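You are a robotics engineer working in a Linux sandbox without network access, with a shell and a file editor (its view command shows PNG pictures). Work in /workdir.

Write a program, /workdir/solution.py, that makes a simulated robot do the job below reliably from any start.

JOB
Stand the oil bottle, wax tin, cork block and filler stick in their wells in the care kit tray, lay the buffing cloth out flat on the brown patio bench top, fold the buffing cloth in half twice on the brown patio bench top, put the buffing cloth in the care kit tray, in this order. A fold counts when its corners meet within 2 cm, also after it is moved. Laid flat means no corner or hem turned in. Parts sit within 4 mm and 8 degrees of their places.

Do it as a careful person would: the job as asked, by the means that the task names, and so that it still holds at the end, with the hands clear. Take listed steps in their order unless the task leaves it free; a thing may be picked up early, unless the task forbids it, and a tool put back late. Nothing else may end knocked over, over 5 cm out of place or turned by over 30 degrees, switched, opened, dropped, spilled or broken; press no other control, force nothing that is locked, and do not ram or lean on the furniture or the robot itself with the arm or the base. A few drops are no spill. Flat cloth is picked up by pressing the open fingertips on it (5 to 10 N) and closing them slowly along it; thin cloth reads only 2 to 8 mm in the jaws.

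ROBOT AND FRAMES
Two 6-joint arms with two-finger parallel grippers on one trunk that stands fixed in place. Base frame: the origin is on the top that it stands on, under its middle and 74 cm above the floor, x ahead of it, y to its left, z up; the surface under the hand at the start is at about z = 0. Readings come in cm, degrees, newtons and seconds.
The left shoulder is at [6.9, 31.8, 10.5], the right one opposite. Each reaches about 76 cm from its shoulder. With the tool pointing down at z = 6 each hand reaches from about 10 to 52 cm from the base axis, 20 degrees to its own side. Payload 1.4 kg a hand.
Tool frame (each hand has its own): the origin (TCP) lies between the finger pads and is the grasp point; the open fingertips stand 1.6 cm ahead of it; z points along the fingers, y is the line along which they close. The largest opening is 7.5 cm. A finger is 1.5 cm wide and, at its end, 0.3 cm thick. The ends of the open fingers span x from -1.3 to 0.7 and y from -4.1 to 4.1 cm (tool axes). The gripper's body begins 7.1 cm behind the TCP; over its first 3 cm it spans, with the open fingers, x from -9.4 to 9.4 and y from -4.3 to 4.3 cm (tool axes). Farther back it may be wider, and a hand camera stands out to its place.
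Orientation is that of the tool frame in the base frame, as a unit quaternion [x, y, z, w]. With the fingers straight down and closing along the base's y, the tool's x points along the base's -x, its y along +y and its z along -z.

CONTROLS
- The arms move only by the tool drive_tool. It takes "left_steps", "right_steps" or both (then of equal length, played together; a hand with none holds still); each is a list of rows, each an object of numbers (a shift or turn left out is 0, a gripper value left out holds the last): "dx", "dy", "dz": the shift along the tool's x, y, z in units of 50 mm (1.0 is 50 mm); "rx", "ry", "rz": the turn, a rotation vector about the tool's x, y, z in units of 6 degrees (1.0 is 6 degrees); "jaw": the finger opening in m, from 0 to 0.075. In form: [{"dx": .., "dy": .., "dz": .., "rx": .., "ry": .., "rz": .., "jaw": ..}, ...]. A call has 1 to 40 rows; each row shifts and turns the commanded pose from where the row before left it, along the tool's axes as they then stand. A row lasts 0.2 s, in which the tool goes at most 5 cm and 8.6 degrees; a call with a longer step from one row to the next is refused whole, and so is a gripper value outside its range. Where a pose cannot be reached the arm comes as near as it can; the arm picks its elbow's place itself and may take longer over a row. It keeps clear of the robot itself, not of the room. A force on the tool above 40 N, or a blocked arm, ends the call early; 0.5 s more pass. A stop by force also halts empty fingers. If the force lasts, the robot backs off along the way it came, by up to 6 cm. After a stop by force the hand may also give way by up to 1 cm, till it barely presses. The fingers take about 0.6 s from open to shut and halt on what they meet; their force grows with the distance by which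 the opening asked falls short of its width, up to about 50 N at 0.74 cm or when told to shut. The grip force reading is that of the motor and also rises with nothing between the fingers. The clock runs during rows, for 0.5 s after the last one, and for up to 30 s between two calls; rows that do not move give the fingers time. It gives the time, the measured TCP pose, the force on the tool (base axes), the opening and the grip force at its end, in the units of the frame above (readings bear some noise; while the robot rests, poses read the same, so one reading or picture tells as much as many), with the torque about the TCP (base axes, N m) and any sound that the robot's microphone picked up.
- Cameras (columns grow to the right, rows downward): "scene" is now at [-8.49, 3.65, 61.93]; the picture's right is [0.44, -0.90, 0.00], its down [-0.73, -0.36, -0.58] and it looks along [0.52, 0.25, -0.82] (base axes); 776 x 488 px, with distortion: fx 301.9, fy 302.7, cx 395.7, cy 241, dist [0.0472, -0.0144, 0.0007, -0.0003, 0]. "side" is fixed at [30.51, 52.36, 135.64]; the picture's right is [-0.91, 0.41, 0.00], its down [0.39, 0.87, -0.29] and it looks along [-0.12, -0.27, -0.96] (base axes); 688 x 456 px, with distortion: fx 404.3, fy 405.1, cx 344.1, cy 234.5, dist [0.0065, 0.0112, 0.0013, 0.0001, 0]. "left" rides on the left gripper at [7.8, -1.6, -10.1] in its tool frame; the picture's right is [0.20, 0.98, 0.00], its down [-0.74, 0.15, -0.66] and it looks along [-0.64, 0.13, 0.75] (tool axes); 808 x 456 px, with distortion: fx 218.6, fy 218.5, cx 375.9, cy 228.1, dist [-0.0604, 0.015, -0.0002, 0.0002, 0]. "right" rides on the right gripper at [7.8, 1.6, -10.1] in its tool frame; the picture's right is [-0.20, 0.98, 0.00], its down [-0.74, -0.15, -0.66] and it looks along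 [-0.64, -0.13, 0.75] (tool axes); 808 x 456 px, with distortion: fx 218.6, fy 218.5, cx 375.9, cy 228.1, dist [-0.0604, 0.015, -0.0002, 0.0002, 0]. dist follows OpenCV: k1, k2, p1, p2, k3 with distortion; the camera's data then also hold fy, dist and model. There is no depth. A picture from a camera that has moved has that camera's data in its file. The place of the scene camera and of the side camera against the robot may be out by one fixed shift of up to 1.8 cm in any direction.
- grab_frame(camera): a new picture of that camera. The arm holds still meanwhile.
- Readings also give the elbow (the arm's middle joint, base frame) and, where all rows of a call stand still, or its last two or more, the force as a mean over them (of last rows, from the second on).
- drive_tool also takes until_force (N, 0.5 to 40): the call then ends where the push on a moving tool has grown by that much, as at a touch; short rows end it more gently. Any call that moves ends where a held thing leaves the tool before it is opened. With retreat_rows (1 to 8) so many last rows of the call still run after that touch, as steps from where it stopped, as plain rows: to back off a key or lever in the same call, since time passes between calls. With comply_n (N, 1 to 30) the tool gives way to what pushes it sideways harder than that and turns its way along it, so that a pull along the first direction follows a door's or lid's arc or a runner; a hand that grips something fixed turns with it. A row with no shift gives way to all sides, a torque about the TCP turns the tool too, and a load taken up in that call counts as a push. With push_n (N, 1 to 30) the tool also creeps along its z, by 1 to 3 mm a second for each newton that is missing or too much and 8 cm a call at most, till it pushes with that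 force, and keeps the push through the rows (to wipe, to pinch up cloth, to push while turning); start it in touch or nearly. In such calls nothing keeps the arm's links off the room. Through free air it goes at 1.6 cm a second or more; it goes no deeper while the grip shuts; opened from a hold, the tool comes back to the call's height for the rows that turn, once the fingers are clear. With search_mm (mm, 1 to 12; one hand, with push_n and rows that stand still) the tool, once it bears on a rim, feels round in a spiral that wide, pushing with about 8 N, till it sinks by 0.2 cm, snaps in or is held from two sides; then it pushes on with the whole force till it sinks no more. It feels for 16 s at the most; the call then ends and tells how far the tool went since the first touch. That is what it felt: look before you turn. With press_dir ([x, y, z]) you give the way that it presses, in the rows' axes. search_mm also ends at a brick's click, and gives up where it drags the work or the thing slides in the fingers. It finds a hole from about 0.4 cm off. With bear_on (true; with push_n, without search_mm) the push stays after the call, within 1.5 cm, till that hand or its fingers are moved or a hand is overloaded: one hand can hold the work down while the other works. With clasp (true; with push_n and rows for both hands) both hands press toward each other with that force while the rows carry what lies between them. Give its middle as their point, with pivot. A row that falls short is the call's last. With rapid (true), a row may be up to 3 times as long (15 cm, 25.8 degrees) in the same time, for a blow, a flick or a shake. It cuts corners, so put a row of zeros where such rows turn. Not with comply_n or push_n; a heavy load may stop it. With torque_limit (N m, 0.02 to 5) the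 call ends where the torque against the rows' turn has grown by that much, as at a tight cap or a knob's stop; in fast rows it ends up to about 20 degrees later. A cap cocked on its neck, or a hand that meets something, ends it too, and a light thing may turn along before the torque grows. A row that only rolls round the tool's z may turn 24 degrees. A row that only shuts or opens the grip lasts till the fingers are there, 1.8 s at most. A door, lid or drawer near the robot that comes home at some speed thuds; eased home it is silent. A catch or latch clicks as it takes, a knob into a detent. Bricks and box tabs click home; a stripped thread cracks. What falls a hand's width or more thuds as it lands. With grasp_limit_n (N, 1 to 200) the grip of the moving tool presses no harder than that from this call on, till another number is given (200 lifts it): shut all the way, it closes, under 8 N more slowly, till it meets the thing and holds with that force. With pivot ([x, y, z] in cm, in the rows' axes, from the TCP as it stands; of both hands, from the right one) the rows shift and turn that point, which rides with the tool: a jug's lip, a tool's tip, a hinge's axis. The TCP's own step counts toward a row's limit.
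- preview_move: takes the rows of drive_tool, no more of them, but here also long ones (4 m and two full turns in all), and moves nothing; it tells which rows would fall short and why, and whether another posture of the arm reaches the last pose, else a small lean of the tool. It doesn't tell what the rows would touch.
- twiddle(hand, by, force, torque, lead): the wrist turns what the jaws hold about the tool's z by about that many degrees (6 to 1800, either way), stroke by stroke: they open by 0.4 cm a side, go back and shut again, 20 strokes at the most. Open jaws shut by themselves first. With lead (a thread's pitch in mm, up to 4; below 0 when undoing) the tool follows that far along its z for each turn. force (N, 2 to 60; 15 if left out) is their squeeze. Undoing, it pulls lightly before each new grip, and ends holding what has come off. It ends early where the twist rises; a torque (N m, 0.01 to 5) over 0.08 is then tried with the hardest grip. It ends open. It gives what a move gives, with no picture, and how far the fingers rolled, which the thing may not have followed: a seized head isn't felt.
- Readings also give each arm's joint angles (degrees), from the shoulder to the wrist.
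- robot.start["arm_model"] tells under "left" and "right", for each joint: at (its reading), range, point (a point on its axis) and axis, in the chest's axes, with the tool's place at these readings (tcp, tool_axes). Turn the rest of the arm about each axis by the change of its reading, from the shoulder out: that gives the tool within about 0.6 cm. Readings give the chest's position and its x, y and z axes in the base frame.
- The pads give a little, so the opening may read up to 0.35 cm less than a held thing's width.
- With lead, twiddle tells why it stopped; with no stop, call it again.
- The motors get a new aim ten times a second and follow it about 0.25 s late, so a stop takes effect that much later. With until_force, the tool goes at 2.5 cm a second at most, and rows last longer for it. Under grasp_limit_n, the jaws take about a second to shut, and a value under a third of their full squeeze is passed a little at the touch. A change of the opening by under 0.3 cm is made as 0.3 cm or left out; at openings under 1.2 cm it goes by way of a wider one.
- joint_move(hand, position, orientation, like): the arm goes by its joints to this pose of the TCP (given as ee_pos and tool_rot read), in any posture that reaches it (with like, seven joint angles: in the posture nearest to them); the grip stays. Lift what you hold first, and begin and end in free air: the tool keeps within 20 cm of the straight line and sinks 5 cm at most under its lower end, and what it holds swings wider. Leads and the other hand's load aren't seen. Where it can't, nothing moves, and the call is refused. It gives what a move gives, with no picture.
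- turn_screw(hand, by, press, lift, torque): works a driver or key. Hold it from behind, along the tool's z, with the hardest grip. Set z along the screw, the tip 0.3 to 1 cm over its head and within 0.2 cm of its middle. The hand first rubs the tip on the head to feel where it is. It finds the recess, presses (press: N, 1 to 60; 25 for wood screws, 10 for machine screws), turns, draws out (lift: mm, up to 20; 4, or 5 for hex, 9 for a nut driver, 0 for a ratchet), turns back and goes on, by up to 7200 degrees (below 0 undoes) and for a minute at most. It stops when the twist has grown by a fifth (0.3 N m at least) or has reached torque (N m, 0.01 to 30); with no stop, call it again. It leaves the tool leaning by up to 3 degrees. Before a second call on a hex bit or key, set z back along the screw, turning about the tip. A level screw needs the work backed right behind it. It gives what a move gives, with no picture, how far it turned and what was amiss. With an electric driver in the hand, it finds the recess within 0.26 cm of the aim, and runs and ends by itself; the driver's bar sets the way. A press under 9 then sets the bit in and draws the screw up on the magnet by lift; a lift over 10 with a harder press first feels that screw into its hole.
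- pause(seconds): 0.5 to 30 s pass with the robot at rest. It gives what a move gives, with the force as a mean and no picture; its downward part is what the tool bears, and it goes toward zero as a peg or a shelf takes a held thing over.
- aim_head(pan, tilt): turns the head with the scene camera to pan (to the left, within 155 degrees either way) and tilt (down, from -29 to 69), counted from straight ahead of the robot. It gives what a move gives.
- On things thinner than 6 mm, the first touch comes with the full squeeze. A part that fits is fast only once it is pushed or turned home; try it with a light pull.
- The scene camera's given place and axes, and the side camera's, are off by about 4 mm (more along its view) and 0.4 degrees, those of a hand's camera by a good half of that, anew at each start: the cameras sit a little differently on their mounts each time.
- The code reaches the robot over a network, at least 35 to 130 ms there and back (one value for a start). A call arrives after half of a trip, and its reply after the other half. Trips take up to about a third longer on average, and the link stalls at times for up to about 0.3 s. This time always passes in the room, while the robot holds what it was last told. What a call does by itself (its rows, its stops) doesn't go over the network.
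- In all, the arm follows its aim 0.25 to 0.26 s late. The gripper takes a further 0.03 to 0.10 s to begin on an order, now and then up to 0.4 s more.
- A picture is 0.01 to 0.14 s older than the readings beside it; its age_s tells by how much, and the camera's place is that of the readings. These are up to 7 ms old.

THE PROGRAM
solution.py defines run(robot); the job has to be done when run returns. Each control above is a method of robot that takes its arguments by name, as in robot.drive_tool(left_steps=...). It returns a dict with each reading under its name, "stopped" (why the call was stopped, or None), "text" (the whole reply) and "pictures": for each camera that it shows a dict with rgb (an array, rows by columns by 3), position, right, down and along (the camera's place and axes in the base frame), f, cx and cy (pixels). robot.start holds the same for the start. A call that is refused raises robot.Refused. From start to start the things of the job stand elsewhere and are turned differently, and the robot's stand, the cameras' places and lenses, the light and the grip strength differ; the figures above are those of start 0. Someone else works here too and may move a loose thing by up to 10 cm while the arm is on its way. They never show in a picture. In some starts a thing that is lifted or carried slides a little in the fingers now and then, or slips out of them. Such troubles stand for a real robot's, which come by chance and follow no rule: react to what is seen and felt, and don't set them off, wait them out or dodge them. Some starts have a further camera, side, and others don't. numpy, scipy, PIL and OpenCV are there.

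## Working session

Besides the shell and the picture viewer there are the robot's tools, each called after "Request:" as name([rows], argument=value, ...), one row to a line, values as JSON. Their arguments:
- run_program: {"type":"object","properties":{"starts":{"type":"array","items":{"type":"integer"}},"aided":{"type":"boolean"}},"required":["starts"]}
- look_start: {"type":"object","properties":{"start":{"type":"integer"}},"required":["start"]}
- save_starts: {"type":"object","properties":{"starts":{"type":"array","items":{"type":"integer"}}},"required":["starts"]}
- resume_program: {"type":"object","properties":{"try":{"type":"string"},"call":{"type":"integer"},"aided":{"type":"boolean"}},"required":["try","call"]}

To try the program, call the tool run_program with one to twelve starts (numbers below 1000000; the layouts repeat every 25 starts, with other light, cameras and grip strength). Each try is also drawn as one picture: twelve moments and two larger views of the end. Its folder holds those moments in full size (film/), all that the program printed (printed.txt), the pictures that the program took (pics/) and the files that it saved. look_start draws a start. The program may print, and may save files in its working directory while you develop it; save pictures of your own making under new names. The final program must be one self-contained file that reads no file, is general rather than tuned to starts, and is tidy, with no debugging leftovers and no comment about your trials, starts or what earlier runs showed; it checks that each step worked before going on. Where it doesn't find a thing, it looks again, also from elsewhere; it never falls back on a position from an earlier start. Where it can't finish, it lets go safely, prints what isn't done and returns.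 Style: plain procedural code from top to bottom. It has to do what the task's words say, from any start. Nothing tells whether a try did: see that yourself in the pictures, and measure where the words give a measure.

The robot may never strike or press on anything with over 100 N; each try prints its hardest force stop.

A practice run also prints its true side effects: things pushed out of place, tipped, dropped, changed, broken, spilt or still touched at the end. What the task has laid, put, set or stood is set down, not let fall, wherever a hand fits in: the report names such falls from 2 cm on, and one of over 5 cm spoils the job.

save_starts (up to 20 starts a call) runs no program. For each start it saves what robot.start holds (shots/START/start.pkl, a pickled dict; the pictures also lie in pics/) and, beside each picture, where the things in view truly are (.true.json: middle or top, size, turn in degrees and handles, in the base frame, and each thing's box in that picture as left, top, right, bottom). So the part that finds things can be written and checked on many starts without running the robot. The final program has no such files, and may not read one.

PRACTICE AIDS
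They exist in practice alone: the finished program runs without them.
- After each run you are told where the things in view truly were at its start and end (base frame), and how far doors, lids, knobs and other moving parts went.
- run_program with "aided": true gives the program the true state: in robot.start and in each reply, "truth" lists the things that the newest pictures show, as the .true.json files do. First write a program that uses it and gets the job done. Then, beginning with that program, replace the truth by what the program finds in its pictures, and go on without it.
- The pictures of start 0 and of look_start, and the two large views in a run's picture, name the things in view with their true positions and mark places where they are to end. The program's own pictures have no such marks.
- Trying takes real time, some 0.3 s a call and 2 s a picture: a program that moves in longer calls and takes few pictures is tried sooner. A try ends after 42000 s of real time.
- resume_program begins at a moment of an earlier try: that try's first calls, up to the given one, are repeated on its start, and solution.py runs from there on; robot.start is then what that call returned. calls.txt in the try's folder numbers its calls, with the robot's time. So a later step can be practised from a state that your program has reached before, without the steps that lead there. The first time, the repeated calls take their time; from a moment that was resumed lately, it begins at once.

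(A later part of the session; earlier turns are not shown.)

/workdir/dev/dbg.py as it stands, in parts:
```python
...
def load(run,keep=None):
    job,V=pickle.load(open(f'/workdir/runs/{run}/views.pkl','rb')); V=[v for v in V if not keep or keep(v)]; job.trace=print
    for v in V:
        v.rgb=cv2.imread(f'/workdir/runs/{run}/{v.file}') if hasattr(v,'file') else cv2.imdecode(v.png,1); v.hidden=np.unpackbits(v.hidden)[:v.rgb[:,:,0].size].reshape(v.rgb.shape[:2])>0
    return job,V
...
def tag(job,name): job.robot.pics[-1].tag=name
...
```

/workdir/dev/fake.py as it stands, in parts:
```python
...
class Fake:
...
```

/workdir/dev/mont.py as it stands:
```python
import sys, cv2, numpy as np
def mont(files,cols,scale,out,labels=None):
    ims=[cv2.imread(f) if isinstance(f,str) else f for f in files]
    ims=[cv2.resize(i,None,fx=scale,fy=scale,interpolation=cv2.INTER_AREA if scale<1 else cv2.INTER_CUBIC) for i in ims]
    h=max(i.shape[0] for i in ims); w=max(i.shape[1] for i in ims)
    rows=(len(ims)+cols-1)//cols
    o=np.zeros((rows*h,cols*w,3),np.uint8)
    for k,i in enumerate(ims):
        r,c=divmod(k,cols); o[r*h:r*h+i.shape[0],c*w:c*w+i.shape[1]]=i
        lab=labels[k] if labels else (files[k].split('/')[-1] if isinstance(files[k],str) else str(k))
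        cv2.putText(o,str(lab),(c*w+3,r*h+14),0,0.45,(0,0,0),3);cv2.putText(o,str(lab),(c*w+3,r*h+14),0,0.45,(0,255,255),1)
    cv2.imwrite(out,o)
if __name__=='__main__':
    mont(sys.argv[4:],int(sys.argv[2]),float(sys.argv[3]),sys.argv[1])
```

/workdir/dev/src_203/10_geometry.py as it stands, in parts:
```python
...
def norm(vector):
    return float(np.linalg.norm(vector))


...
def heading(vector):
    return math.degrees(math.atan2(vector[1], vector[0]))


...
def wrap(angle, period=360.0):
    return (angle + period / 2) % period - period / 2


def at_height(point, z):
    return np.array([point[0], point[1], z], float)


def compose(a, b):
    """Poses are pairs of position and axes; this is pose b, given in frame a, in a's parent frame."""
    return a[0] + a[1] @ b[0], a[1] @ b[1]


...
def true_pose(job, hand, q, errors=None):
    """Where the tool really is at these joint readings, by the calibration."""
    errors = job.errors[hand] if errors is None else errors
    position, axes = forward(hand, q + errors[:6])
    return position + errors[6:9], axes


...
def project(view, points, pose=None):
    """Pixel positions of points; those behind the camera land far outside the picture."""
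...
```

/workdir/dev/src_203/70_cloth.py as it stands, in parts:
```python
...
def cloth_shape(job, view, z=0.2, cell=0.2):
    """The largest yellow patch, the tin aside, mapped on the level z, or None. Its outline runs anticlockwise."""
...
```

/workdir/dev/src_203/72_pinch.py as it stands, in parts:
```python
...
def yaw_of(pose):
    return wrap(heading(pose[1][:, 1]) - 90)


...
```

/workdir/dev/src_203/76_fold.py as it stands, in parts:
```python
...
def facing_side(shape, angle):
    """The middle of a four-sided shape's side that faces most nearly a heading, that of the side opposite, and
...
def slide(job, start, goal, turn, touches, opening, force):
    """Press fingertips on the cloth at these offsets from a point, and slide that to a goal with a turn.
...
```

View /workdir/dev/m1.png

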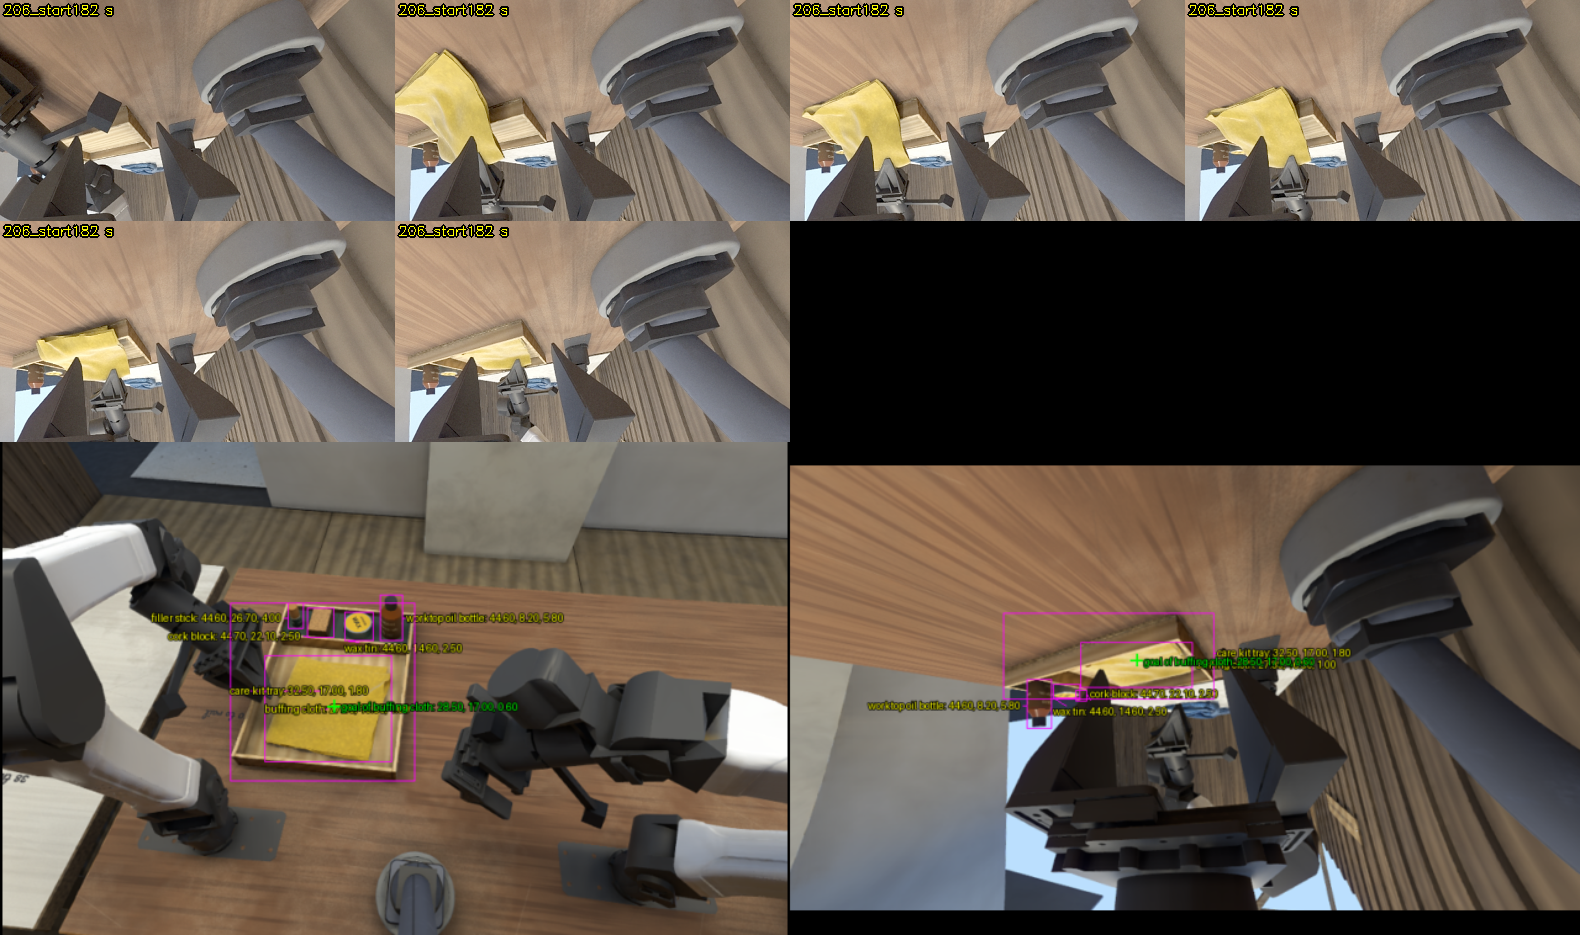

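```bash
cd /workdir/dev; cat > t147.py <<'E'
from fake import *
import re
for s in (174,175,176,177,178,179,180,182,183):
    run=f'203_start{s}'; job,V=load(run,lambda v:v.tag and v.tag.startswith('stow'))
    angle=180.; out=[]
    for v in V[:-1]:
        j=pickle.load(open(f'../runs/{run}/job_{v.call}.pkl','rb')); j.trace=lambda *a,**k:None; F=Fake(j)
        shape=cloth_shape(j,v,.8); bay=compose(j.tray,(at_height(BAY_CENTRE,0),np.eye(3))); fold,hems,angle=facing_side(shape,angle)
        turn, ready = wrap(heading(bay[1][:, 1]) - angle), np.array([max(bay[0][0], 26.5), min(bay[0][1] - 30, -15.5)])
        got=[]; f=core.follow
        def fo(job,paths,jaws=None,forces=None,**k): got.append([true_pose(job,'right',q) for q in paths['right']]); return f(job,paths,jaws,forces,**k)
        core.follow=fo; slide(j, (fold + hems) / 2, ready - FOLDED_SIDE / 2 * bay[1][:2, 1], 1.12 * turn, {"right": np.zeros(2)}, 7.5, 6.0); core.follow=f
        P=got[-2]; print(s,'angle %.0f'%angle,fold.round(1),'yaw',[round(yaw_of(p)) for p in (P[0],P[len(P)//2],P[-1])],'lean',[round(math.degrees(p[1][2,1])) for p in (P[0],P[len(P)//2],P[-1])],'tilt',[round(math.degrees(math.acos(min(1,-p[1][2,2])))) for p in (P[0],P[-1])],len(P))
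        angle+=turn*.7
E
python3 t147.py
```

```text
  press {'right': 6.0} (array([-0.6,  0.1, -1.5]), [0, 0, 0])
174 angle -179 [ 37.4 -21.7] yaw [63, 11, -38] lean [0, 0, 0] tilt [0, 0] 31
  press {'right': 6.0} (array([-0.2, -0. , -0.7]), [0, 0, 0])
174 angle 115 [ 27.  -16.4] yaw [26, 11, -1] lean [0, 0, 0] tilt [0, 0] 9
  press {'right': 6.0} (array([-0.1, -0.1, -0.6]), [0, 0, 0])
174 angle 90 [ 28.3 -15.4] yaw [15, 14, 14] lean [0, 0, 0] tilt [0, 0] 6
  press {'right': 6.0} (array([-0.2,  0.2, -1.5]), [0, 0, 0])
175 angle 176 [ 38.  -20.3] yaw [60, 9, -35] lean [0, 0, 0] tilt [0, 0] 30
  press {'right': 6.0} (array([ 0. ,  0.1, -0.8]), [0, 0, 0])
175 angle 130 [ 28.2 -17.8] yaw [33, 10, -10] lean [0, 0, 0] tilt [0, 0] 13
  press {'right': 6.0} (array([ 0.1,  0. , -0.7]), [0, 0, 0])
175 angle 116 [ 28.1 -16.1] yaw [26, 10, -1] lean [0, 0, 0] tilt [0, 0] 10
  press {'right': 6.0} (array([ 0.1, -0.1, -0.7]), [0, 0, 0])
175 angle 93 [ 29.5 -15.4] yaw [15, 13, 12] lean [0, 0, 0] tilt [0, 0] 6
  press {'right': 6.0} (array([-0.6,  0.2, -1.5]), [0, 0, 0])
176 angle 179 [ 37.9 -21.1] yaw [61, 11, -37] lean [0, 0, 0] tilt [0, 0] 31
  press {'right': 6.0} (array([-0.2,  0.1, -0.7]), [0, 0, 0])
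176 angle 98 [ 30.5 -16.9] yaw [16, 11, 7] lean [0, 0, 0] tilt [0, 0] 7
  press {'right': 6.0} (array([-0.1,  0. , -0.6]), [0, 0, 0])
176 angle 89 [ 30.1 -15.7] yaw [13, 14, 14] lean [0, 0, 0] tilt [0, 0] 6
  press {'right': 6.0} (array([-0.7,  0.1, -1.3]), [0, 0, 0])
177 angle 176 [ 36.2 -20.9] yaw [60, 11, -35] lean [0, 0, 0] tilt [0, 0] 29
  press {'right': 6.0} (array([-0.3, -0.1, -0.5]), [0, 0, 0])
177 angle 83 [ 30.  -16.2] yaw [10, 15, 17] lean [0, 0, 0] tilt [0, 0] 6
  press {'right': 6.0} (array([-0.4,  0.2, -1.4]), [0, 0, 0])
178 angle 179 [ 37. -22.] yaw [61, 9, -38] lean [0, 0, 0] tilt [0, 0] 30
  press {'right': 6.0} (array([-0. ,  0. , -0.7]), [0, 0, 0])
178 angle 114 [ 27.8 -17. ] yaw [25, 9, -1] lean [0, 0, 0] tilt [0, 0] 10
  press {'right': 6.0} (array([ 0. , -0. , -0.6]), [0, 0, 0])
178 angle 99 [ 28.4 -15.8] yaw [18, 11, 9] lean [0, 0, 0] tilt [0, 0] 6
  press {'right': 6.0} (array([ 0.1, -0.1, -0.6]), [0, 0, 0])
178 angle 91 [ 29.  -15.7] yaw [14, 14, 13] lean [0, 0, 0] tilt [0, 0] 6
  press {'right': 6.0} (array([-0.3,  0.3, -1.5]), [0, 0, 0])
179 angle 178 [ 37.4 -19.9] yaw [62, 10, -35] lean [0, 0, 0] tilt [0, 0] 30
  press {'right': 6.0} (array([ 0. ,  0.2, -0.7]), [0, 0, 0])
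179 angle 121 [ 27.  -16.5] yaw [30, 12, -3] lean [0, 0, 0] tilt [0, 0] 11
  press {'right': 6.0} (array([ 0.1,  0.1, -0.6]), [0, 0, 0])
179 angle 92 [ 28.6 -15.2] yaw [15, 14, 14] lean [0, 0, 0] tilt [0, 0] 6
  press {'right': 6.0} (array([-0.5,  0.1, -1.4]), [0, 0, 0])
180 angle 176 [ 36.6 -20.7] yaw [60, 11, -35] lean [0, 0, 0] tilt [0, 0] 29
  press {'right': 6.0} (array([-0.1, -0.1, -0.6]), [0, 0, 0])
180 angle 91 [ 29.9 -15.9] yaw [13, 13, 13] lean [0, 0, 0] tilt [0, 0] 6
  press {'right': 6.0} (array([-0.5,  0.2, -1.4]), [0, 0, 0])
182 angle 176 [ 36.7 -21.6] yaw [60, 10, -36] lean [0, 0, 0] tilt [0, 0] 29
  press {'right': 6.0} (array([-0.2,  0.1, -0.8]), [0, 0, 0])
182 angle 129 [ 26.8 -17.5] yaw [34, 11, -9] lean [0, 0, 0] tilt [0, 0] 13
  press {'right': 6.0} (array([-0.1,  0. , -0.7]), [0, 0, 0])
182 angle 114 [ 27.2 -15.8] yaw [26, 12, 1] lean [0, 0, 0] tilt [0, 0] 9
  press {'right': 6.0} (array([-0.1, -0. , -0.6]), [0, 0, 0])
182 angle 94 [ 28.4 -15.1] yaw [17, 13, 12] lean [0, 0, 0] tilt [0, 0] 6
  press {'right': 6.0} (array([-0.5,  0.1, -1.4]), [0, 0, 0])
183 angle 171 [ 37.2 -19.9] yaw [55, 9, -34] lean [0, 0, 0] tilt [0, 0] 31
  press {'right': 6.0} (array([-0.1, -0.1, -0.5]), [0, 0, 0])
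183 angle 92 [ 27.5 -18.5] yaw [8, 7, 7] lean [0, 0, 0] tilt [0, 0] 6
```

```bash
cd /workdir/dev; cat > cz.py <<'E'
"""cz.py RUNS tag cam half zoom cols: crops round the true corner stack"""
from show import *
ims=[];lab=[]; tags=sys.argv[2].split(','); cam=sys.argv[3].split(','); h=int(sys.argv[4]); Z=float(sys.argv[5])
for d in sorted(sum([glob.glob(f'/workdir/runs/{r}*') for r in sys.argv[1].split(',')],[])):
    run=d.split('/')[-1]; job,V=load(run,lambda v:v.cam in cam and v.tag and any(v.tag.startswith(t) for t in tags))
    for v in V:
        C=np.array(v.truth['buffing cloth']['own_corners']); c=project(v,C.mean(0)).astype(int)
        im=cv2.getRectSubPix(v.rgb,(2*h,2*h),(float(c[0]),float(c[1])))[:,:,::-1]
        im=cv2.resize(im,None,fx=Z,fy=Z,interpolation=cv2.INTER_CUBIC)
        if len(sys.argv)>7:
            for p in project(v,C): cv2.circle(im,tuple(((p-c+h)*Z).astype(int).tolist()),2,(0,0,255),-1)
        ims.append(im); lab.append(run[-3:]+' '+v.tag+' %.1f'%max(norm(a-b) for a in C for b in C))
mont(ims,int(sys.argv[6]),1,'/workdir/dev/m1.png',lab)
E
python3 cz.py 203 end right 55 3.5 4
```

```text
(no output)
```

View /workdir/dev/m1.png

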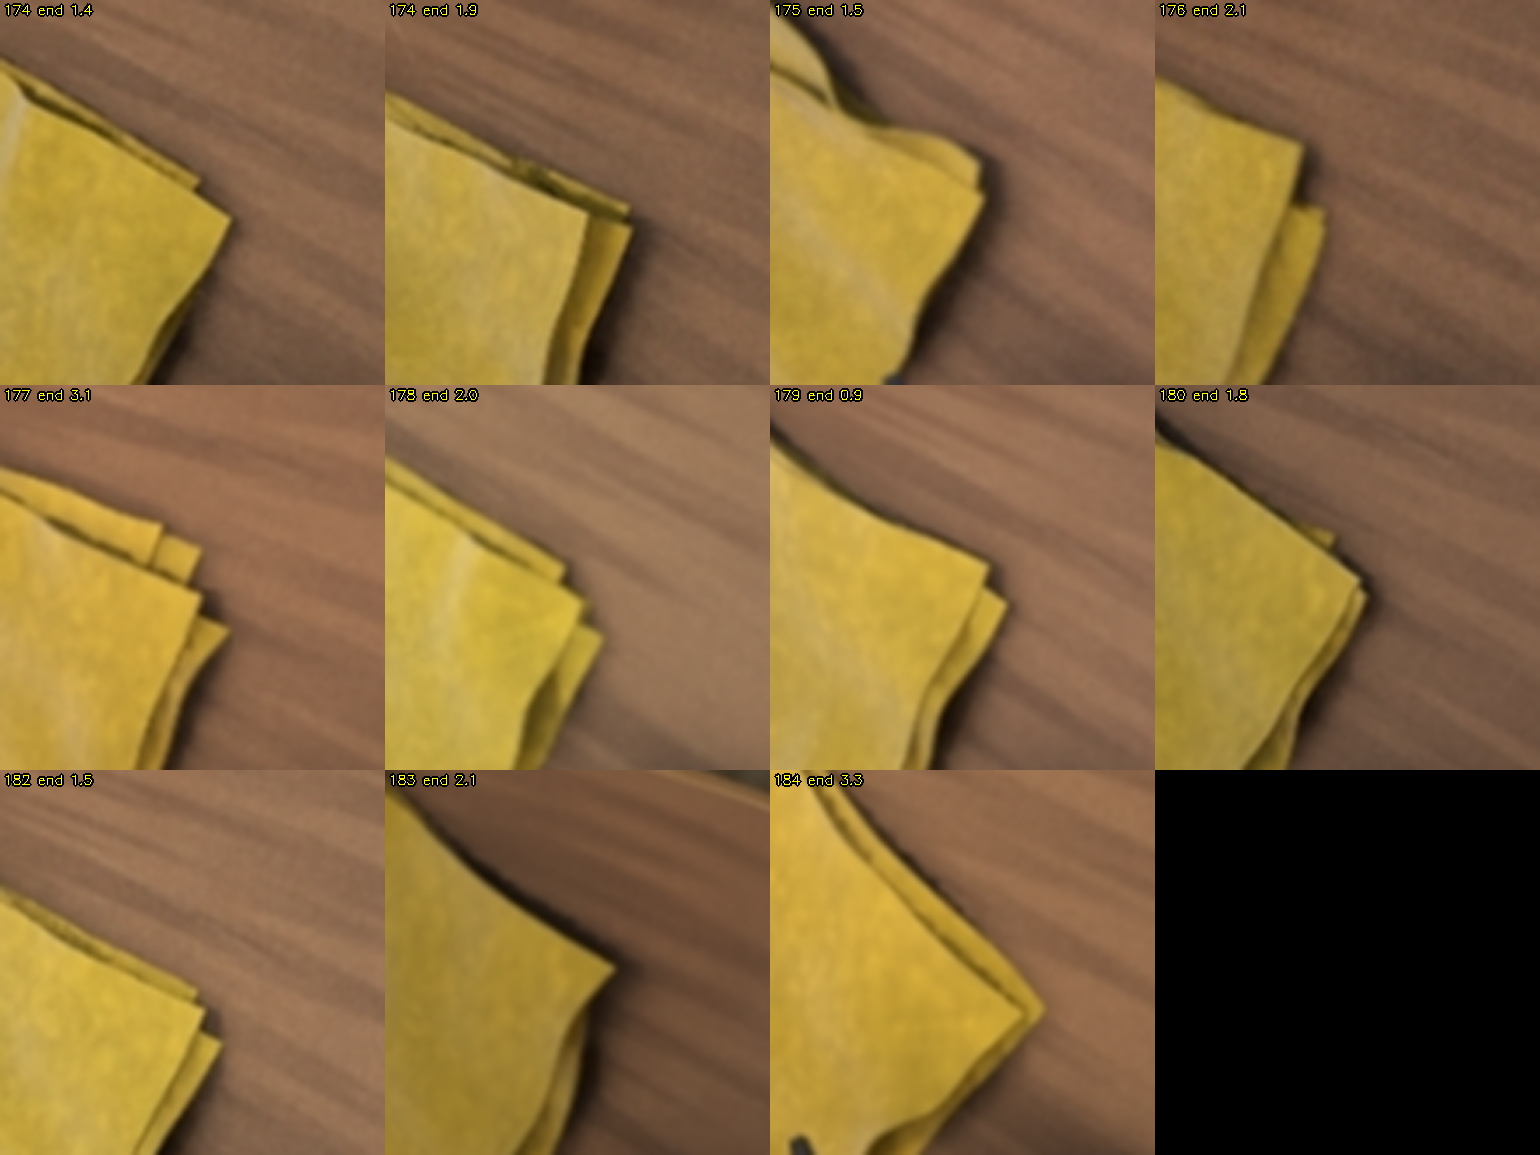

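```bash
cd /workdir/dev; wc -l src/*; cat src/76_fold.py
```

```text
    77 src/00_head.py
   247 src/10_geometry.py
    83 src/20_hand.py
   157 src/30_tray.py
   276 src/40_motion.py
   115 src/50_looking.py
   172 src/60_part_sight.py
    91 src/62_parts.py
   223 src/64_stand.py
   148 src/70_cloth.py
   162 src/72_pinch.py
   211 src/74_flatten.py
   128 src/76_fold.py
   240 src/78_flip.py
    75 src/80_stow.py
    19 src/90_run.py
  2424 total
# --------------------------------------------------------------------------- the first fold


def facing_side(shape, angle):
    """The middle of a four-sided shape's side that faces most nearly a heading, that of the side opposite, and
    the heading which the first one faces."""
    corners = four_sides(shape).corners
    middles = (corners + np.roll(corners, -1, 0)) / 2
    side = np.argmax([unit(middles[k] - middles[k - 2]) @ direction(angle) for k in range(4)])
    return middles[side], middles[side - 2], heading(middles[side] - middles[side - 2])


def centre_on(job, shape, spots, line, opening):
    """Hover over poses on a line across the cloth; gives them shifted to where it reaches equally far on both sides."""
    hover(job, shape, spots, opening)
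    centred = {}
    for hand, (position, axes) in spots.items():
        left, right = cloth_reach(job, hand, line)
        across = at_height(direction(line + 90), 0)
        shift = (tip_of(tool(job, hand)) - tip_of(spots[hand])) @ across + (left - right) / 2
        job.trace("  centre", hand, round(left, 1), round(right, 1), round(shift, 1))
        centred[hand] = position + across * shift * (abs(shift) < 1.2 and abs(left + right - CLOTH_SIDE) < 2), axes
    job.hook("centred")
    return centred


def check_halves(job, line):
    """The cloth has to slope down from the fingers equally far on both sides of a line."""
    note(job, job.robot.pause(seconds=0.5))
    reach = np.array([cloth_reach(job, hand, line) for hand in HANDS])
    job.trace("  tent", reach.round(1).tolist())
    job.hook("tent")
    if np.abs(reach[:, 0] - reach[:, 1]).max() > 1.9:
        raise Trouble("the cloth isn't held by its middle")


def drape(job, spots, line):
    """Lift the cloth by the line between two pinches till its halves hang together beyond the bench's edge, and draw it in."""
    first, apart = tip_of(spots["left"])[:2], norm((tip_of(spots["left"]) - tip_of(spots["right"]))[:2])
    edge, lane = job.edge, left_lane(job)

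    def move(stops):
        routes = {hand: [] for hand in HANDS}
        for (point, z, share), hand in itertools.product(stops, HANDS):
            angle = line + share * (-89 - line)
            tip = at_height(point + (hand == "right") * (apart + 0.3 + 0.7 * share) * direction(angle), z)
            axes = rot(at_height(30 * share * direction(angle), 0)) @ rot_z(angle - line) @ spots[hand][1]
            routes[hand].append(nearest_pose(job, hand, tip, axes, job.q[hand]))
        follow(job, joint_paths(job, routes, 2))

    if not all(holds_cloth(job, hand) for hand in HANDS):
        raise Trouble("the fingers don't get hold of the cloth's middle")
    move([(first, 7, 0)])
    check_halves(job, line)
    move([(first + way * ((46, lane) - first), z, share) for way, z, share in ((0, 11, 0.2), (0.1, 15, 0.5), (0.3, 19, 0.8), (1, 20, 1))])
    move([((edge + 4.5, lane + 2), 20, 1)])
    note(job, job.robot.pause(seconds=1))
    job.hook("hang")
    move([((edge + 4.5, lane + 1), 13, 1)] + [((x, lane), z, 1) for x, z in ((edge + 1.5, 9), (edge - 4, 9.5), (edge - 21, 9), (29, 4.5))])
    set_jaws(job, dict.fromkeys(HANDS, [PINCH_OPENING]))
    carry(job, {hand: [tip_of(tool(job, hand)) + (0, side, 5), tip_of(tool(job, hand)) + (3, 4 * side, 9)]
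                for hand, side in zip(HANDS, (1, -1))}, step=2)


def see_fold(job, length, excess=2.2, gap=2.5):
    """Look at the folded cloth, which has to be a rectangle of that length, without layers that stand out."""
    shape = see_cloth(job)
    job.hook("fold", shape)
    quad = four_sides(shape)
    off = np.sort(quad.sides) - (FOLDED_SIDE, FOLDED_SIDE, length, length)
    if off.min() < -3 or off.max() > excess or quad.gaps.max() > gap:
        raise Trouble("the fold has come out askew")
    return shape


def fold_once(job, shape):
    """Fold the flat cloth by the middles of its side hems; the fold ends up towards the robot."""
    for _ in range(4):
        left, right, angle = facing_side(shape, 90)
        line = angle - 180
        spots = {"left": pinch_pose(job, "left", left + 1.6 * direction(line), line),
                 "right": pinch_pose(job, "right", right - 1.6 * direction(line), angle)}
        if all(spots.values()):
            break
        way = np.array([job.edge - 24, left_lane(job) - 15]) - shape.middle
        slide(job, shape.middle, shape.middle + way + unit(way), -wrap(angle, 90),
              {hand: 9 * unit(way) + side * 9 * direction(angle) for hand, side in zip(HANDS, (1, -1))}, 0, 4.0)
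        shape = see_cloth(job)
        job.hook("moved", shape)
    else:
        raise Trouble("the cloth is out of reach")
    spots = centre_on(job, shape, spots, line, RIDGE_OPENING)
    # Bearing down draws the far-stretched left arm back a little.
    spots["left"] = nudge(spots["left"], (0.45, 0, 0, 0, 0, 0))
    pinch(job, spots)
    drape(job, spots, line)
    return see_fold(job, CLOTH_SIDE + 0.7)


def slide(job, start, goal, turn, touches, opening, force):
    """Press fingertips on the cloth at these offsets from a point, and slide that to a goal with a turn.

    The hands draw apart a little on the way, which keeps the cloth taut.
    """
    def pose(hand, yaw, pitch, share, z=0.1):
        point = start + share * (goal - start) + rot_z(share * turn)[:2, :2] @ touches[hand] * (1 + 0.1 * share ** 0.7)
        axes = attitude(yaw + (share - 0.5) * turn)
        return nearest_pose(job, hand, at_height(point, z), rot(-pitch * rot_z(bearing(hand, point))[:, 1]) @ axes)

    def options(hand):
        for offset, pitch in itertools.product(range(-60, 61, 30), (0, 20)):
            yaw = bearing(hand, tip_of(pose(hand, 0, 0, 0.5))) + offset
            poses = [pose(hand, yaw, pitch, share) for share in (0, 0.5, 1)]
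            twist = max(abs(wrap(yaw_of(p) - yaw - share * turn)) for p, share in zip(poses, (-0.5, 0, 0.5)))
            merit = min(3, clearance(job, hand, poses, opening + 1).min()) - twist / 8 - pitch / 60 - abs(offset) / 600
            yield SimpleNamespace(hand=hand, merit=merit, stance=(hand, yaw, pitch), joints=[must_reach(job, hand, p) for p in poses])

    def merit(choice):
        return sum(option.merit for option in choice) + min(
            4, *(arm_gap(job, {**job.q, **{option.hand: option.joints[k] for option in choice}}) for k in range(3)))

    stances = {option.hand: option.stance for option in max(itertools.product(*map(options, touches)), key=merit)}
    shares = eased(max(3, norm(goal - start) + 0.22 * abs(turn)) / 1.5 + 1)
    travel(job, {hand: pose(*stance, 0, 3.5) for hand, stance in stances.items()}, dict.fromkeys(stances, opening))
    press(job, {hand: pose(*stance, 0) for hand, stance in stances.items()}, dict.fromkeys(stances, force))
    follow(job, {hand: [must_reach(job, hand, pose(*stance, share)) for share in shares] for hand, stance in stances.items()},
           forces=dict.fromkeys(stances, [force] * len(shares)))
    carry(job, {hand: [tip_of(tool(job, hand)) + 6 * UP] for hand in stances}, step=2)
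```

```bash
cd /workdir/dev; cat src/78_flip.py src/80_stow.py src/90_run.py
```

```text
# --------------------------------------------------------------------------- the second fold


def turn_strip(job, shape):
    """Slide the halved cloth round till it lies lengthwise between the arms, with its fold to the left."""
    fold, hems, angle = facing_side(shape, 180)
    for _ in range(5):
        middle, turn = (fold + hems) / 2, wrap(89 - angle)
        if abs(turn) < 3.5 and np.all(np.abs(STRIP_PLACE - middle) < (1.3, 1.6)):
            return shape
        slide(job, middle, STRIP_PLACE + 0.6 * unit(STRIP_PLACE - middle), 1.03 * turn,
              {hand: 3 * direction(angle) + 12 * direction(angle + side) for hand, side in zip(HANDS, (-90, 90))}, 0, 5.0)
        shape = see_fold(job, CLOTH_SIDE + 0.7)
        fold, hems, angle = facing_side(shape, 115)
    raise Trouble("the halved cloth doesn't turn as it should")


def strip_layout(shape):
    """The turned strip's axes, and its corners at the fold and at the open side, the nearer one first."""
    angle, corners = facing_side(shape, 90)[2], np.c_[four_sides(shape).corners, np.zeros(4)]
    along, across, _ = rot_z(angle - 90).T
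    closed, open_ = ([corners[np.argmax(corners @ (end + side))] - 0.25 * (end + side) for end in (-along, along)] for side in (across, -across))
    return SimpleNamespace(angle=angle, along=along, across=across, closed=closed, open=open_)


def find_corner(job, hand, guess, outward):
    """Where a hand's camera sees a corner of the cloth whose two edges face these ways."""
    view, corner = look(job, hand), at_height(guess, 0.3)
    yellow = cloth_hue(view)
    for reach, (facing, sideways) in itertools.product((4.2, 1.2), (outward, outward[::-1])):
        points = corner - np.linspace(1, 6, 13)[:, None] * sideways
        found, pixels = hem_pixels(view, yellow, points, np.tile(facing, (len(points), 1)), reach)
        job.trace("    edge", found.sum(), end="")
        if found.sum() > 2:
            corner = corner + facing * np.median((on_plane(view, pixels, 0.3) - corner) @ facing)
    job.trace("  corner", hand, ((corner - guess) @ np.transpose(outward)).round(2))
    return at_height(corner, 0)


def side_pose(job, hand, wanted, tip, opening=SIDE_OPENING):
    """A hand on its side, as near as it gets to the wanted axes, with its lower fingertip at a point."""
    axes = wanted
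    for _ in range(2):
        position, axes = nearest_pose(job, hand, tip + (opening / 2 + 0.3) * axes[:, 1] * np.sign(axes[2, 1]), wanted, job.q[hand])
    return position, axes


def lower_tip(job, hand):
    pose = tool(job, hand)
    return tip_of(pose) - (width(job, hand) / 2 + 0.3) * pose[1][:, 1] * np.sign(pose[1][2, 1])


def clamp(job, hand, axes, tip, shift):
    """Shut a hand that lies on its side, while its lower fingertip goes from a point by a shift."""
    shares = np.linspace(0, 1, 9)[1:]
    follow(job, {hand: [must_reach(job, hand, side_pose(job, hand, axes, tip + share * shift, SIDE_OPENING * (1 - share))) for share in shares]},
           {hand: np.maximum(SIDE_OPENING * (1.125 - shares), 1.3)})
    set_jaws(job, {hand: [0]}, grasp_limit_n=200)


def find_arch(job, strip, guess):
    """Where the open side's hems stand off the bench, and how high, as the right hand sees it with its lower fingertip down."""
    view, tip = look(job, "right"), lower_tip(job, "right")
    yellow, offsets, steps = cloth_hue(view), np.arange(-4, 4.5, 0.1), np.arange(0, 4, 0.04)

    def distances(start, way):
        hits = sample(yellow, project(view, start + offsets[:, None, None] * strip.along + steps[:-1, None] * way)) > 0.5
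        return steps[np.argmax(np.c_[hits, np.ones(len(offsets))], axis=1)]

    hem = tip + (0.6 + np.percentile(distances(tip + 0.6 * strip.across, strip.across)[15:-15], 30)) * strip.across
    heights = ndimage.white_tophat(distances(hem - 0.6 * UP, UP), 35, mode="nearest")
    heights = ndimage.uniform_filter1d(np.minimum(heights, 0.7), 17) * (np.abs(offsets - (guess - tip) @ strip.along) < 2)
    return hem + offsets[heights.argmax()] * strip.along, heights.max()


def ease_off(job, spots, force):
    """Take the weight off pressed fingertips bit by bit before they rise, so that they don't drag the cloth along."""
    heights, shares = (0.1, 0.1, 0.1, 0.1, 0.5, 1.2, 2.2, 3.2, 4, 4), np.r_[0.7, 0.45, 0.2, np.zeros(7)]
    follow(job, {hand: [must_reach(job, hand, above(pose, z)) for z in heights] for hand, pose in spots.items()},
           forces=dict.fromkeys(spots, shares * force))


def take_open_corner(job, shape, strip):
    """Take both layers of the near open corner by their faces; gives how far the cloth's end stands out from the fingers.

    The left hand gathers them into an arch, under which the right hand slips its lower finger; sliding that
    towards the corner takes out the slack.
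    """
    def arch_pose(corner):
        return tip_pose(corner + 7 * along + 2.8 * across, attitude(strip.angle - 180, 38))

    def finger_at(tip):
        return side_pose(job, "right", axes, tip)

    def overhang():
        return (lower_tip(job, "right") - find_corner(job, "right", corner, (-along, -across))) @ along

    along, across, corner = strip.along, strip.across, strip.open[0]
    hem, inward, axes = corner + 6.6 * along, across - 0.4 * along, rot(66 * along) @ attitude(strip.angle - 90) @ rot_y(-2)
    travel(job, {"left": above(arch_pose(corner), 3), "right": finger_at(hem - 4 * across + 4 * UP)},
           {"left": ARCH_OPENING, "right": SIDE_OPENING})
    note(job, job.robot.pause(seconds=0.5))
    aim_by_cloth(job, "right", shape)
    corner = corner + (find_corner(job, "left", corner, (-across, -along)) - corner) @ along * along
    come_to(job, {"right": finger_at(hem - 3 * across + UP)})
    glide(job, {"right": [finger_at(hem - 2.4 * across - UP)]}, 0.6)
    for attempt in range(4):
        spots, opening = {"left": arch_pose(corner + attempt * (0.15 * along - 0.3 * across))}, ARCH_OPENING + 0.3 * attempt
        press(job, spots, {"left": LAYERS_FORCE})
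        set_jaws(job, {"left": [opening - 1.8]}, grasp_limit_n=200)
        mouth, height = find_arch(job, strip, hem + 0.4 * along)
        job.trace("  arch", ((mouth - hem) @ np.c_[along, across, UP]).round(2), round(height, 2))
        job.hook("open")
        if height > 0.35:
            break
        set_jaws(job, {"left": [opening - 1, opening, opening + 0.3]})
        ease_off(job, spots, LAYERS_FORCE)
    else:
        raise Trouble("the open side doesn't come off the bench")
    mouth = at_height(mouth - 0.2 * along, mouth[2] - 0.3)
    for depth in (-1.4, -0.8, -0.3):
        come_to(job, {"right": finger_at(mouth + depth * inward)})
    glide(job, {"right": [finger_at(mouth + 1.6 * inward + 0.15 * UP)]}, 0.4)
    job.hook("in")
    ease_off(job, spots, LAYERS_FORCE)
    deep = mouth + 2.2 * inward + 0.3 * UP
    glide(job, {"right": [finger_at(deep)]}, 0.5)
    excess = min(overhang() - 2.3, deep[0] - 24.5)
    job.trace("  excess", round(excess, 2))
    deep = deep - excess * along
    glide(job, {"right": [finger_at(deep)]}, 0.5)
    job.hook("deep")
    beyond = overhang() - lower_tip(job, "right") @ along
    clamp(job, "right", axes, deep, 1.2 * UP + across)
    beyond += lower_tip(job, "right") @ along
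    job.trace("  overhang", round(beyond, 2))
    job.hook("shut")
    return beyond


def scoop(job, pose, inward):
    """Press the left fingertips down, one on the cloth and one beside it; the first stays put while the other sweeps the edge up to it."""
    opening, shares = width(job, "left"), np.r_[np.linspace(0, 1, 5), 1]
    press(job, {"left": pose}, {"left": SCOOP_FORCE})
    follow(job, {"left": [must_reach(job, "left", (pose[0] + 0.1 * UP + share * opening / 2 * inward, pose[1])) for share in shares[1:]]},
           {"left": opening * (1 - shares[:-1])}, {"left": [SCOOP_FORCE] * 5}, grasp_limit_n=200)


def take_closed_corner(job, strip):
    """Scoop up the strip's near end with the left hand, next to the fold."""
    def spot(corner, opening):
        return tip_pose(corner + (opening / 2 - 0.6) * strip.along - strip.across, rot(-5 * strip.across) @ attitude(strip.angle - 180, 16))

    corner = strip.closed[0]
    for opening in (3.9, 4.2, 4.5, 4.8):
        follow(job, joint_paths(job, {"left": [nudge(spot(corner, opening), (*(3.5 * UP - 3 * strip.across), 0, 0, 0))]}), {"left": opening})
        note(job, job.robot.pause(seconds=0.5))
        corner = find_corner(job, "left", corner, (strip.across, -strip.along))
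        scoop(job, spot(corner, opening), strip.along)
        job.hook("lshut")
        if holds_cloth(job, "left"):
            return
        let_go(job, ["left"], 1.5, 4)
    raise Trouble("the fingers don't get hold of the halved cloth's end")


def wrist_pose(job, hand, tip, wrist):
    """The pose with the fingertips at a point and the wrist's three joints at these angles."""
    arm = least_squares(lambda arm: tip_of(true_pose(job, hand, np.r_[arm, wrist])) - tip, job.q[hand][:3]).x
    return true_pose(job, hand, np.r_[arm, wrist])


def turn_over(job, strip, overhang):
    """Carry the strip's near end over in an arc, turning the right hand with it, and lay its corners on the far ones.

    The first steep lift draws the far end in, within the left hand's reach; that hand swings its camera clear of the bottle.
    """
    along, across = strip.along, strip.across
    first, wrist = {hand: tip_of(tool(job, hand)) for hand in HANDS}, job.q["right"][3:].copy()
    corners = {"left": strip.closed[1] - 4 * along, "right": strip.open[1] - 4 * along}
    offsets = {"left": -3 * along - 1.6 * across, "right": 2.4 * across - (overhang + 0.2) * along}

    def move(stops):
        routes = {hand: [] for hand in HANDS}
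        for way, z, turned in stops:
            left, right = (at_height(first[hand] + way * (corners[hand] + offsets[hand] - first[hand]), z) for hand in HANDS)
            axes = attitude(strip.angle - 180 - 33 * min(1, 1.2 * way), 16 * (1 - way))
            routes["left"].append(nearest_pose(job, "left", left - 0.5 * way ** 8 * UP, axes, job.q["left"]))
            routes["right"].append(wrist_pose(job, "right", right, wrist + turned * (np.array([-4, 45 + 48 * (1 - turned), -116]) - wrist)))
        paths = joint_paths(job, routes, 2)
        follow(job, paths)
        for hand in HANDS:
            learn_drift(job, hand, paths[hand][-1], 0.5)
        job.hook("arc")
        if min(width(job, hand) for hand in HANDS) < 0.08:
            raise Trouble("the cloth has slipped out of the fingers")

    for stops in (((0.05, 4.5, 0.08), (0.06, 9.2, 0.29), (0.08, 12.5, 0.38), (0.4, 11.3, 0.62)), ((0.65, 9.4, 0.8), (0.88, 6.4, 0.95))):
        move(stops)
        shift = find_corner(job, "left", corners["left"], (along, across)) - corners["left"]
        corners = {"left": corners["left"] + shift, "right": find_corner(job, "right", corners["right"] + shift, (along, -across))}
    move([(1, 1.7, 1)])
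    # The left hand's fingers sweep their corner out flat while the right hand still holds the cloth.
    set_jaws(job, {"left": [1.6]})
    tip = tip_of(tool(job, "left"))
    carry(job, {"left": [tip + 4 * along + 0.5 * across, tip + 5 * along + across + 3 * UP]}, step=1)
    carry(job, {"left": [tip + 2 * along + across + 9 * UP]}, step=2)
    job.hook("swept")
    set_jaws(job, {"right": [1.4]})
    tip = tip_of(tool(job, "right"))
    follow(job, joint_paths(job, {"right": [wrist_pose(job, "right", tip - back * across + rise * UP, job.q["right"][3:])
                                            for back, rise in ((3.5, 1), (6, 6))]}, 1))
    job.hook("end")


def fold_again(job, shape):
    """Lay the halved cloth's one end on the other; the new fold ends up towards the robot."""
    shape = turn_strip(job, shape)
    strip, job.berth = strip_layout(shape), CLOSE_BERTH
    try:
        overhang = take_open_corner(job, shape, strip)
        take_closed_corner(job, strip)
        turn_over(job, strip, overhang)
    finally:
        job.berth = BERTH
    return see_fold(job, FOLDED_SIDE, 3.0, 2.5)


def fold_cloth(job):
    """Lay the cloth flat and fold it twice; a fold that goes wrong is begun again from the flat cloth."""
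    job.edge, job.on_cloth = bench_edge(job), True
    for _ in range(6):
        shape = lay_flat(job)
        try:
            return fold_again(job, fold_once(job, shape))
        except Trouble as trouble:
            job.trace("TROUBLE", trouble)
            problem = trouble
            put_cloth_down(job)
    raise Trouble(problem)
# --------------------------------------------------------------------------- stowing the cloth


def see_bay(job):
    """The folded cloth's shape and the pose of the tray's bay."""
    park(job)
    view = look_towards(job, job.tray[0] - (0, 10, 0))
    shape = cloth_shape(job, view, 0.8)
    view.hidden = cv2.dilate(yellowness(view), np.ones((7, 7))) > 0.9
    follow_tray(job, view)
    job.hook("stow", shape)
    return shape or see_cloth(job), compose(job.tray, (at_height(BAY_CENTRE, 0), np.eye(3)))


def take_fold(job, fold, angle):
    """Take a fold that faces a heading by its faces: the right hand holds the cloth down while the left slips a finger under it."""
    def finger_at(depth, z):
        return side_pose(job, "left", axes, fold - depth * out + z * UP)

    out, along, _ = rot_z(angle).T
    fold, axes = at_height(fold, 0), rot(62 * along) @ attitude(angle - 90)
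    pin = {"right": nearest_pose(job, "right", fold - 6.5 * out + 0.4 * UP, attitude(angle, 25))}
    if clearance(job, "left", [finger_at(-3, 0)], SIDE_OPENING)[0] < 0.5:
        raise Trouble("there is no room for the hand beside the fold")
    travel(job, {"left": finger_at(-3, 3.5), "right": above(pin["right"], 3)}, {"left": SIDE_OPENING, "right": 7.5})
    note(job, job.robot.pause(seconds=0.5))
    fold = fold + (find_corner(job, "left", fold + FOLDED_SIDE / 2 * along, (out, along)) - fold) @ out * out
    press(job, pin, {"right": 4.0})
    come_to(job, {"left": finger_at(-2.4, 1)})
    glide(job, {"left": [finger_at(-1.6, -0.5), finger_at(1, -0.4), finger_at(3, -0.1)]}, 0.5)
    ease_off(job, pin, 4.0)
    clamp(job, "left", axes, fold - 3 * out + 0.2 * UP, 0.8 * UP)
    job.hook("sshut")
    park(job, ["right"])
    if not holds_cloth(job, "left"):
        raise Trouble("the fingers don't get hold of the folded cloth")


def draw_in(job, bay):
    """Draw the cloth that the left hand holds by its fold over the tray's wall, and slip the fingers off it."""
    (x, y, _), wall = place_points(invert(bay), tip_of(tool(job, "left"))), -TRAY_HALF[1]
    for tilt, step, route in ((45, 2, [(x, y + 3, 3), (0, wall - 3, 6.5), (0, wall + 2, 7)]),
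                              (35, 0.9, [(0, wall + 6, 7), (0, wall + 11, 6.5), (0, 5, 3), (0, 6.5, 1.8)])):
        carry(job, {"left": place_points(bay, route)}, {"left": bay[1] @ rot_x(-tilt) @ DOWN}, step)
    set_jaws(job, {"left": [2.2]})
    carry(job, {"left": place_points(bay, [(0, 8.5, 4.5), (0, 8.5, 9)])}, step=1)
    job.hook("sin")


def stow(job):
    """Turn the folded cloth's last fold towards the tray, and draw it by that fold into the bay."""
    angle, problem = 180.0, "the cloth doesn't come to lie in the bay"
    for _ in range(10):
        try:
            shape, bay = see_bay(job)
            local = place_points(invert(bay), np.c_[shape.points, np.zeros(len(shape.points))])
            job.trace("  in bay", inside(BAY_HALF, (0, 0), local, 0).mean(), local.min(0), local.max(0))
            if inside(BAY_HALF, (0, 0), local, 0).mean() > 0.985:
                return
            fold, hems, angle = facing_side(shape, angle)
            turn, ready = wrap(heading(bay[1][:, 1]) - angle), np.array([max(bay[0][0], 26.5), min(bay[0][1] - 30, -15.5)])
            if abs(turn) > 8 or np.any(np.abs(fold - ready) > (2.5, 2)):
                slide(job, (fold + hems) / 2, ready - FOLDED_SIDE / 2 * bay[1][:2, 1], 1.12 * turn, {"right": np.zeros(2)}, 7.5, 6.0)
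                angle += turn
                continue
            job.berth = CLOSE_BERTH
            take_fold(job, fold, angle)
            draw_in(job, bay)
        except Trouble as trouble:
            job.trace("TROUBLE", trouble)
            problem = trouble
            let_go(job, [hand for hand in HANDS if tip_of(tool(job, hand))[2] < 10] or ["left"], 3.5)
        finally:
            job.berth = BERTH
    raise Trouble(problem)
# --------------------------------------------------------------------------- the job


def run(robot):
    job = begin(robot)
    undone = [f"stand the {part.name} in its well" for part in PARTS] + ["lay out and fold the cloth", "put the cloth in the tray"]
    try:
        rise_clear(job)
        calibrate(job)
        for part in PARTS:
            stand_in_well(job, part)
            undone.pop(0)
        fold_cloth(job)
        undone.pop(0)
        stow(job)
        undone.pop(0)
        park(job)
    except Trouble as trouble:
        print(f"Stopped: {trouble}. Not done: {'; '.join(undone)}.")
```

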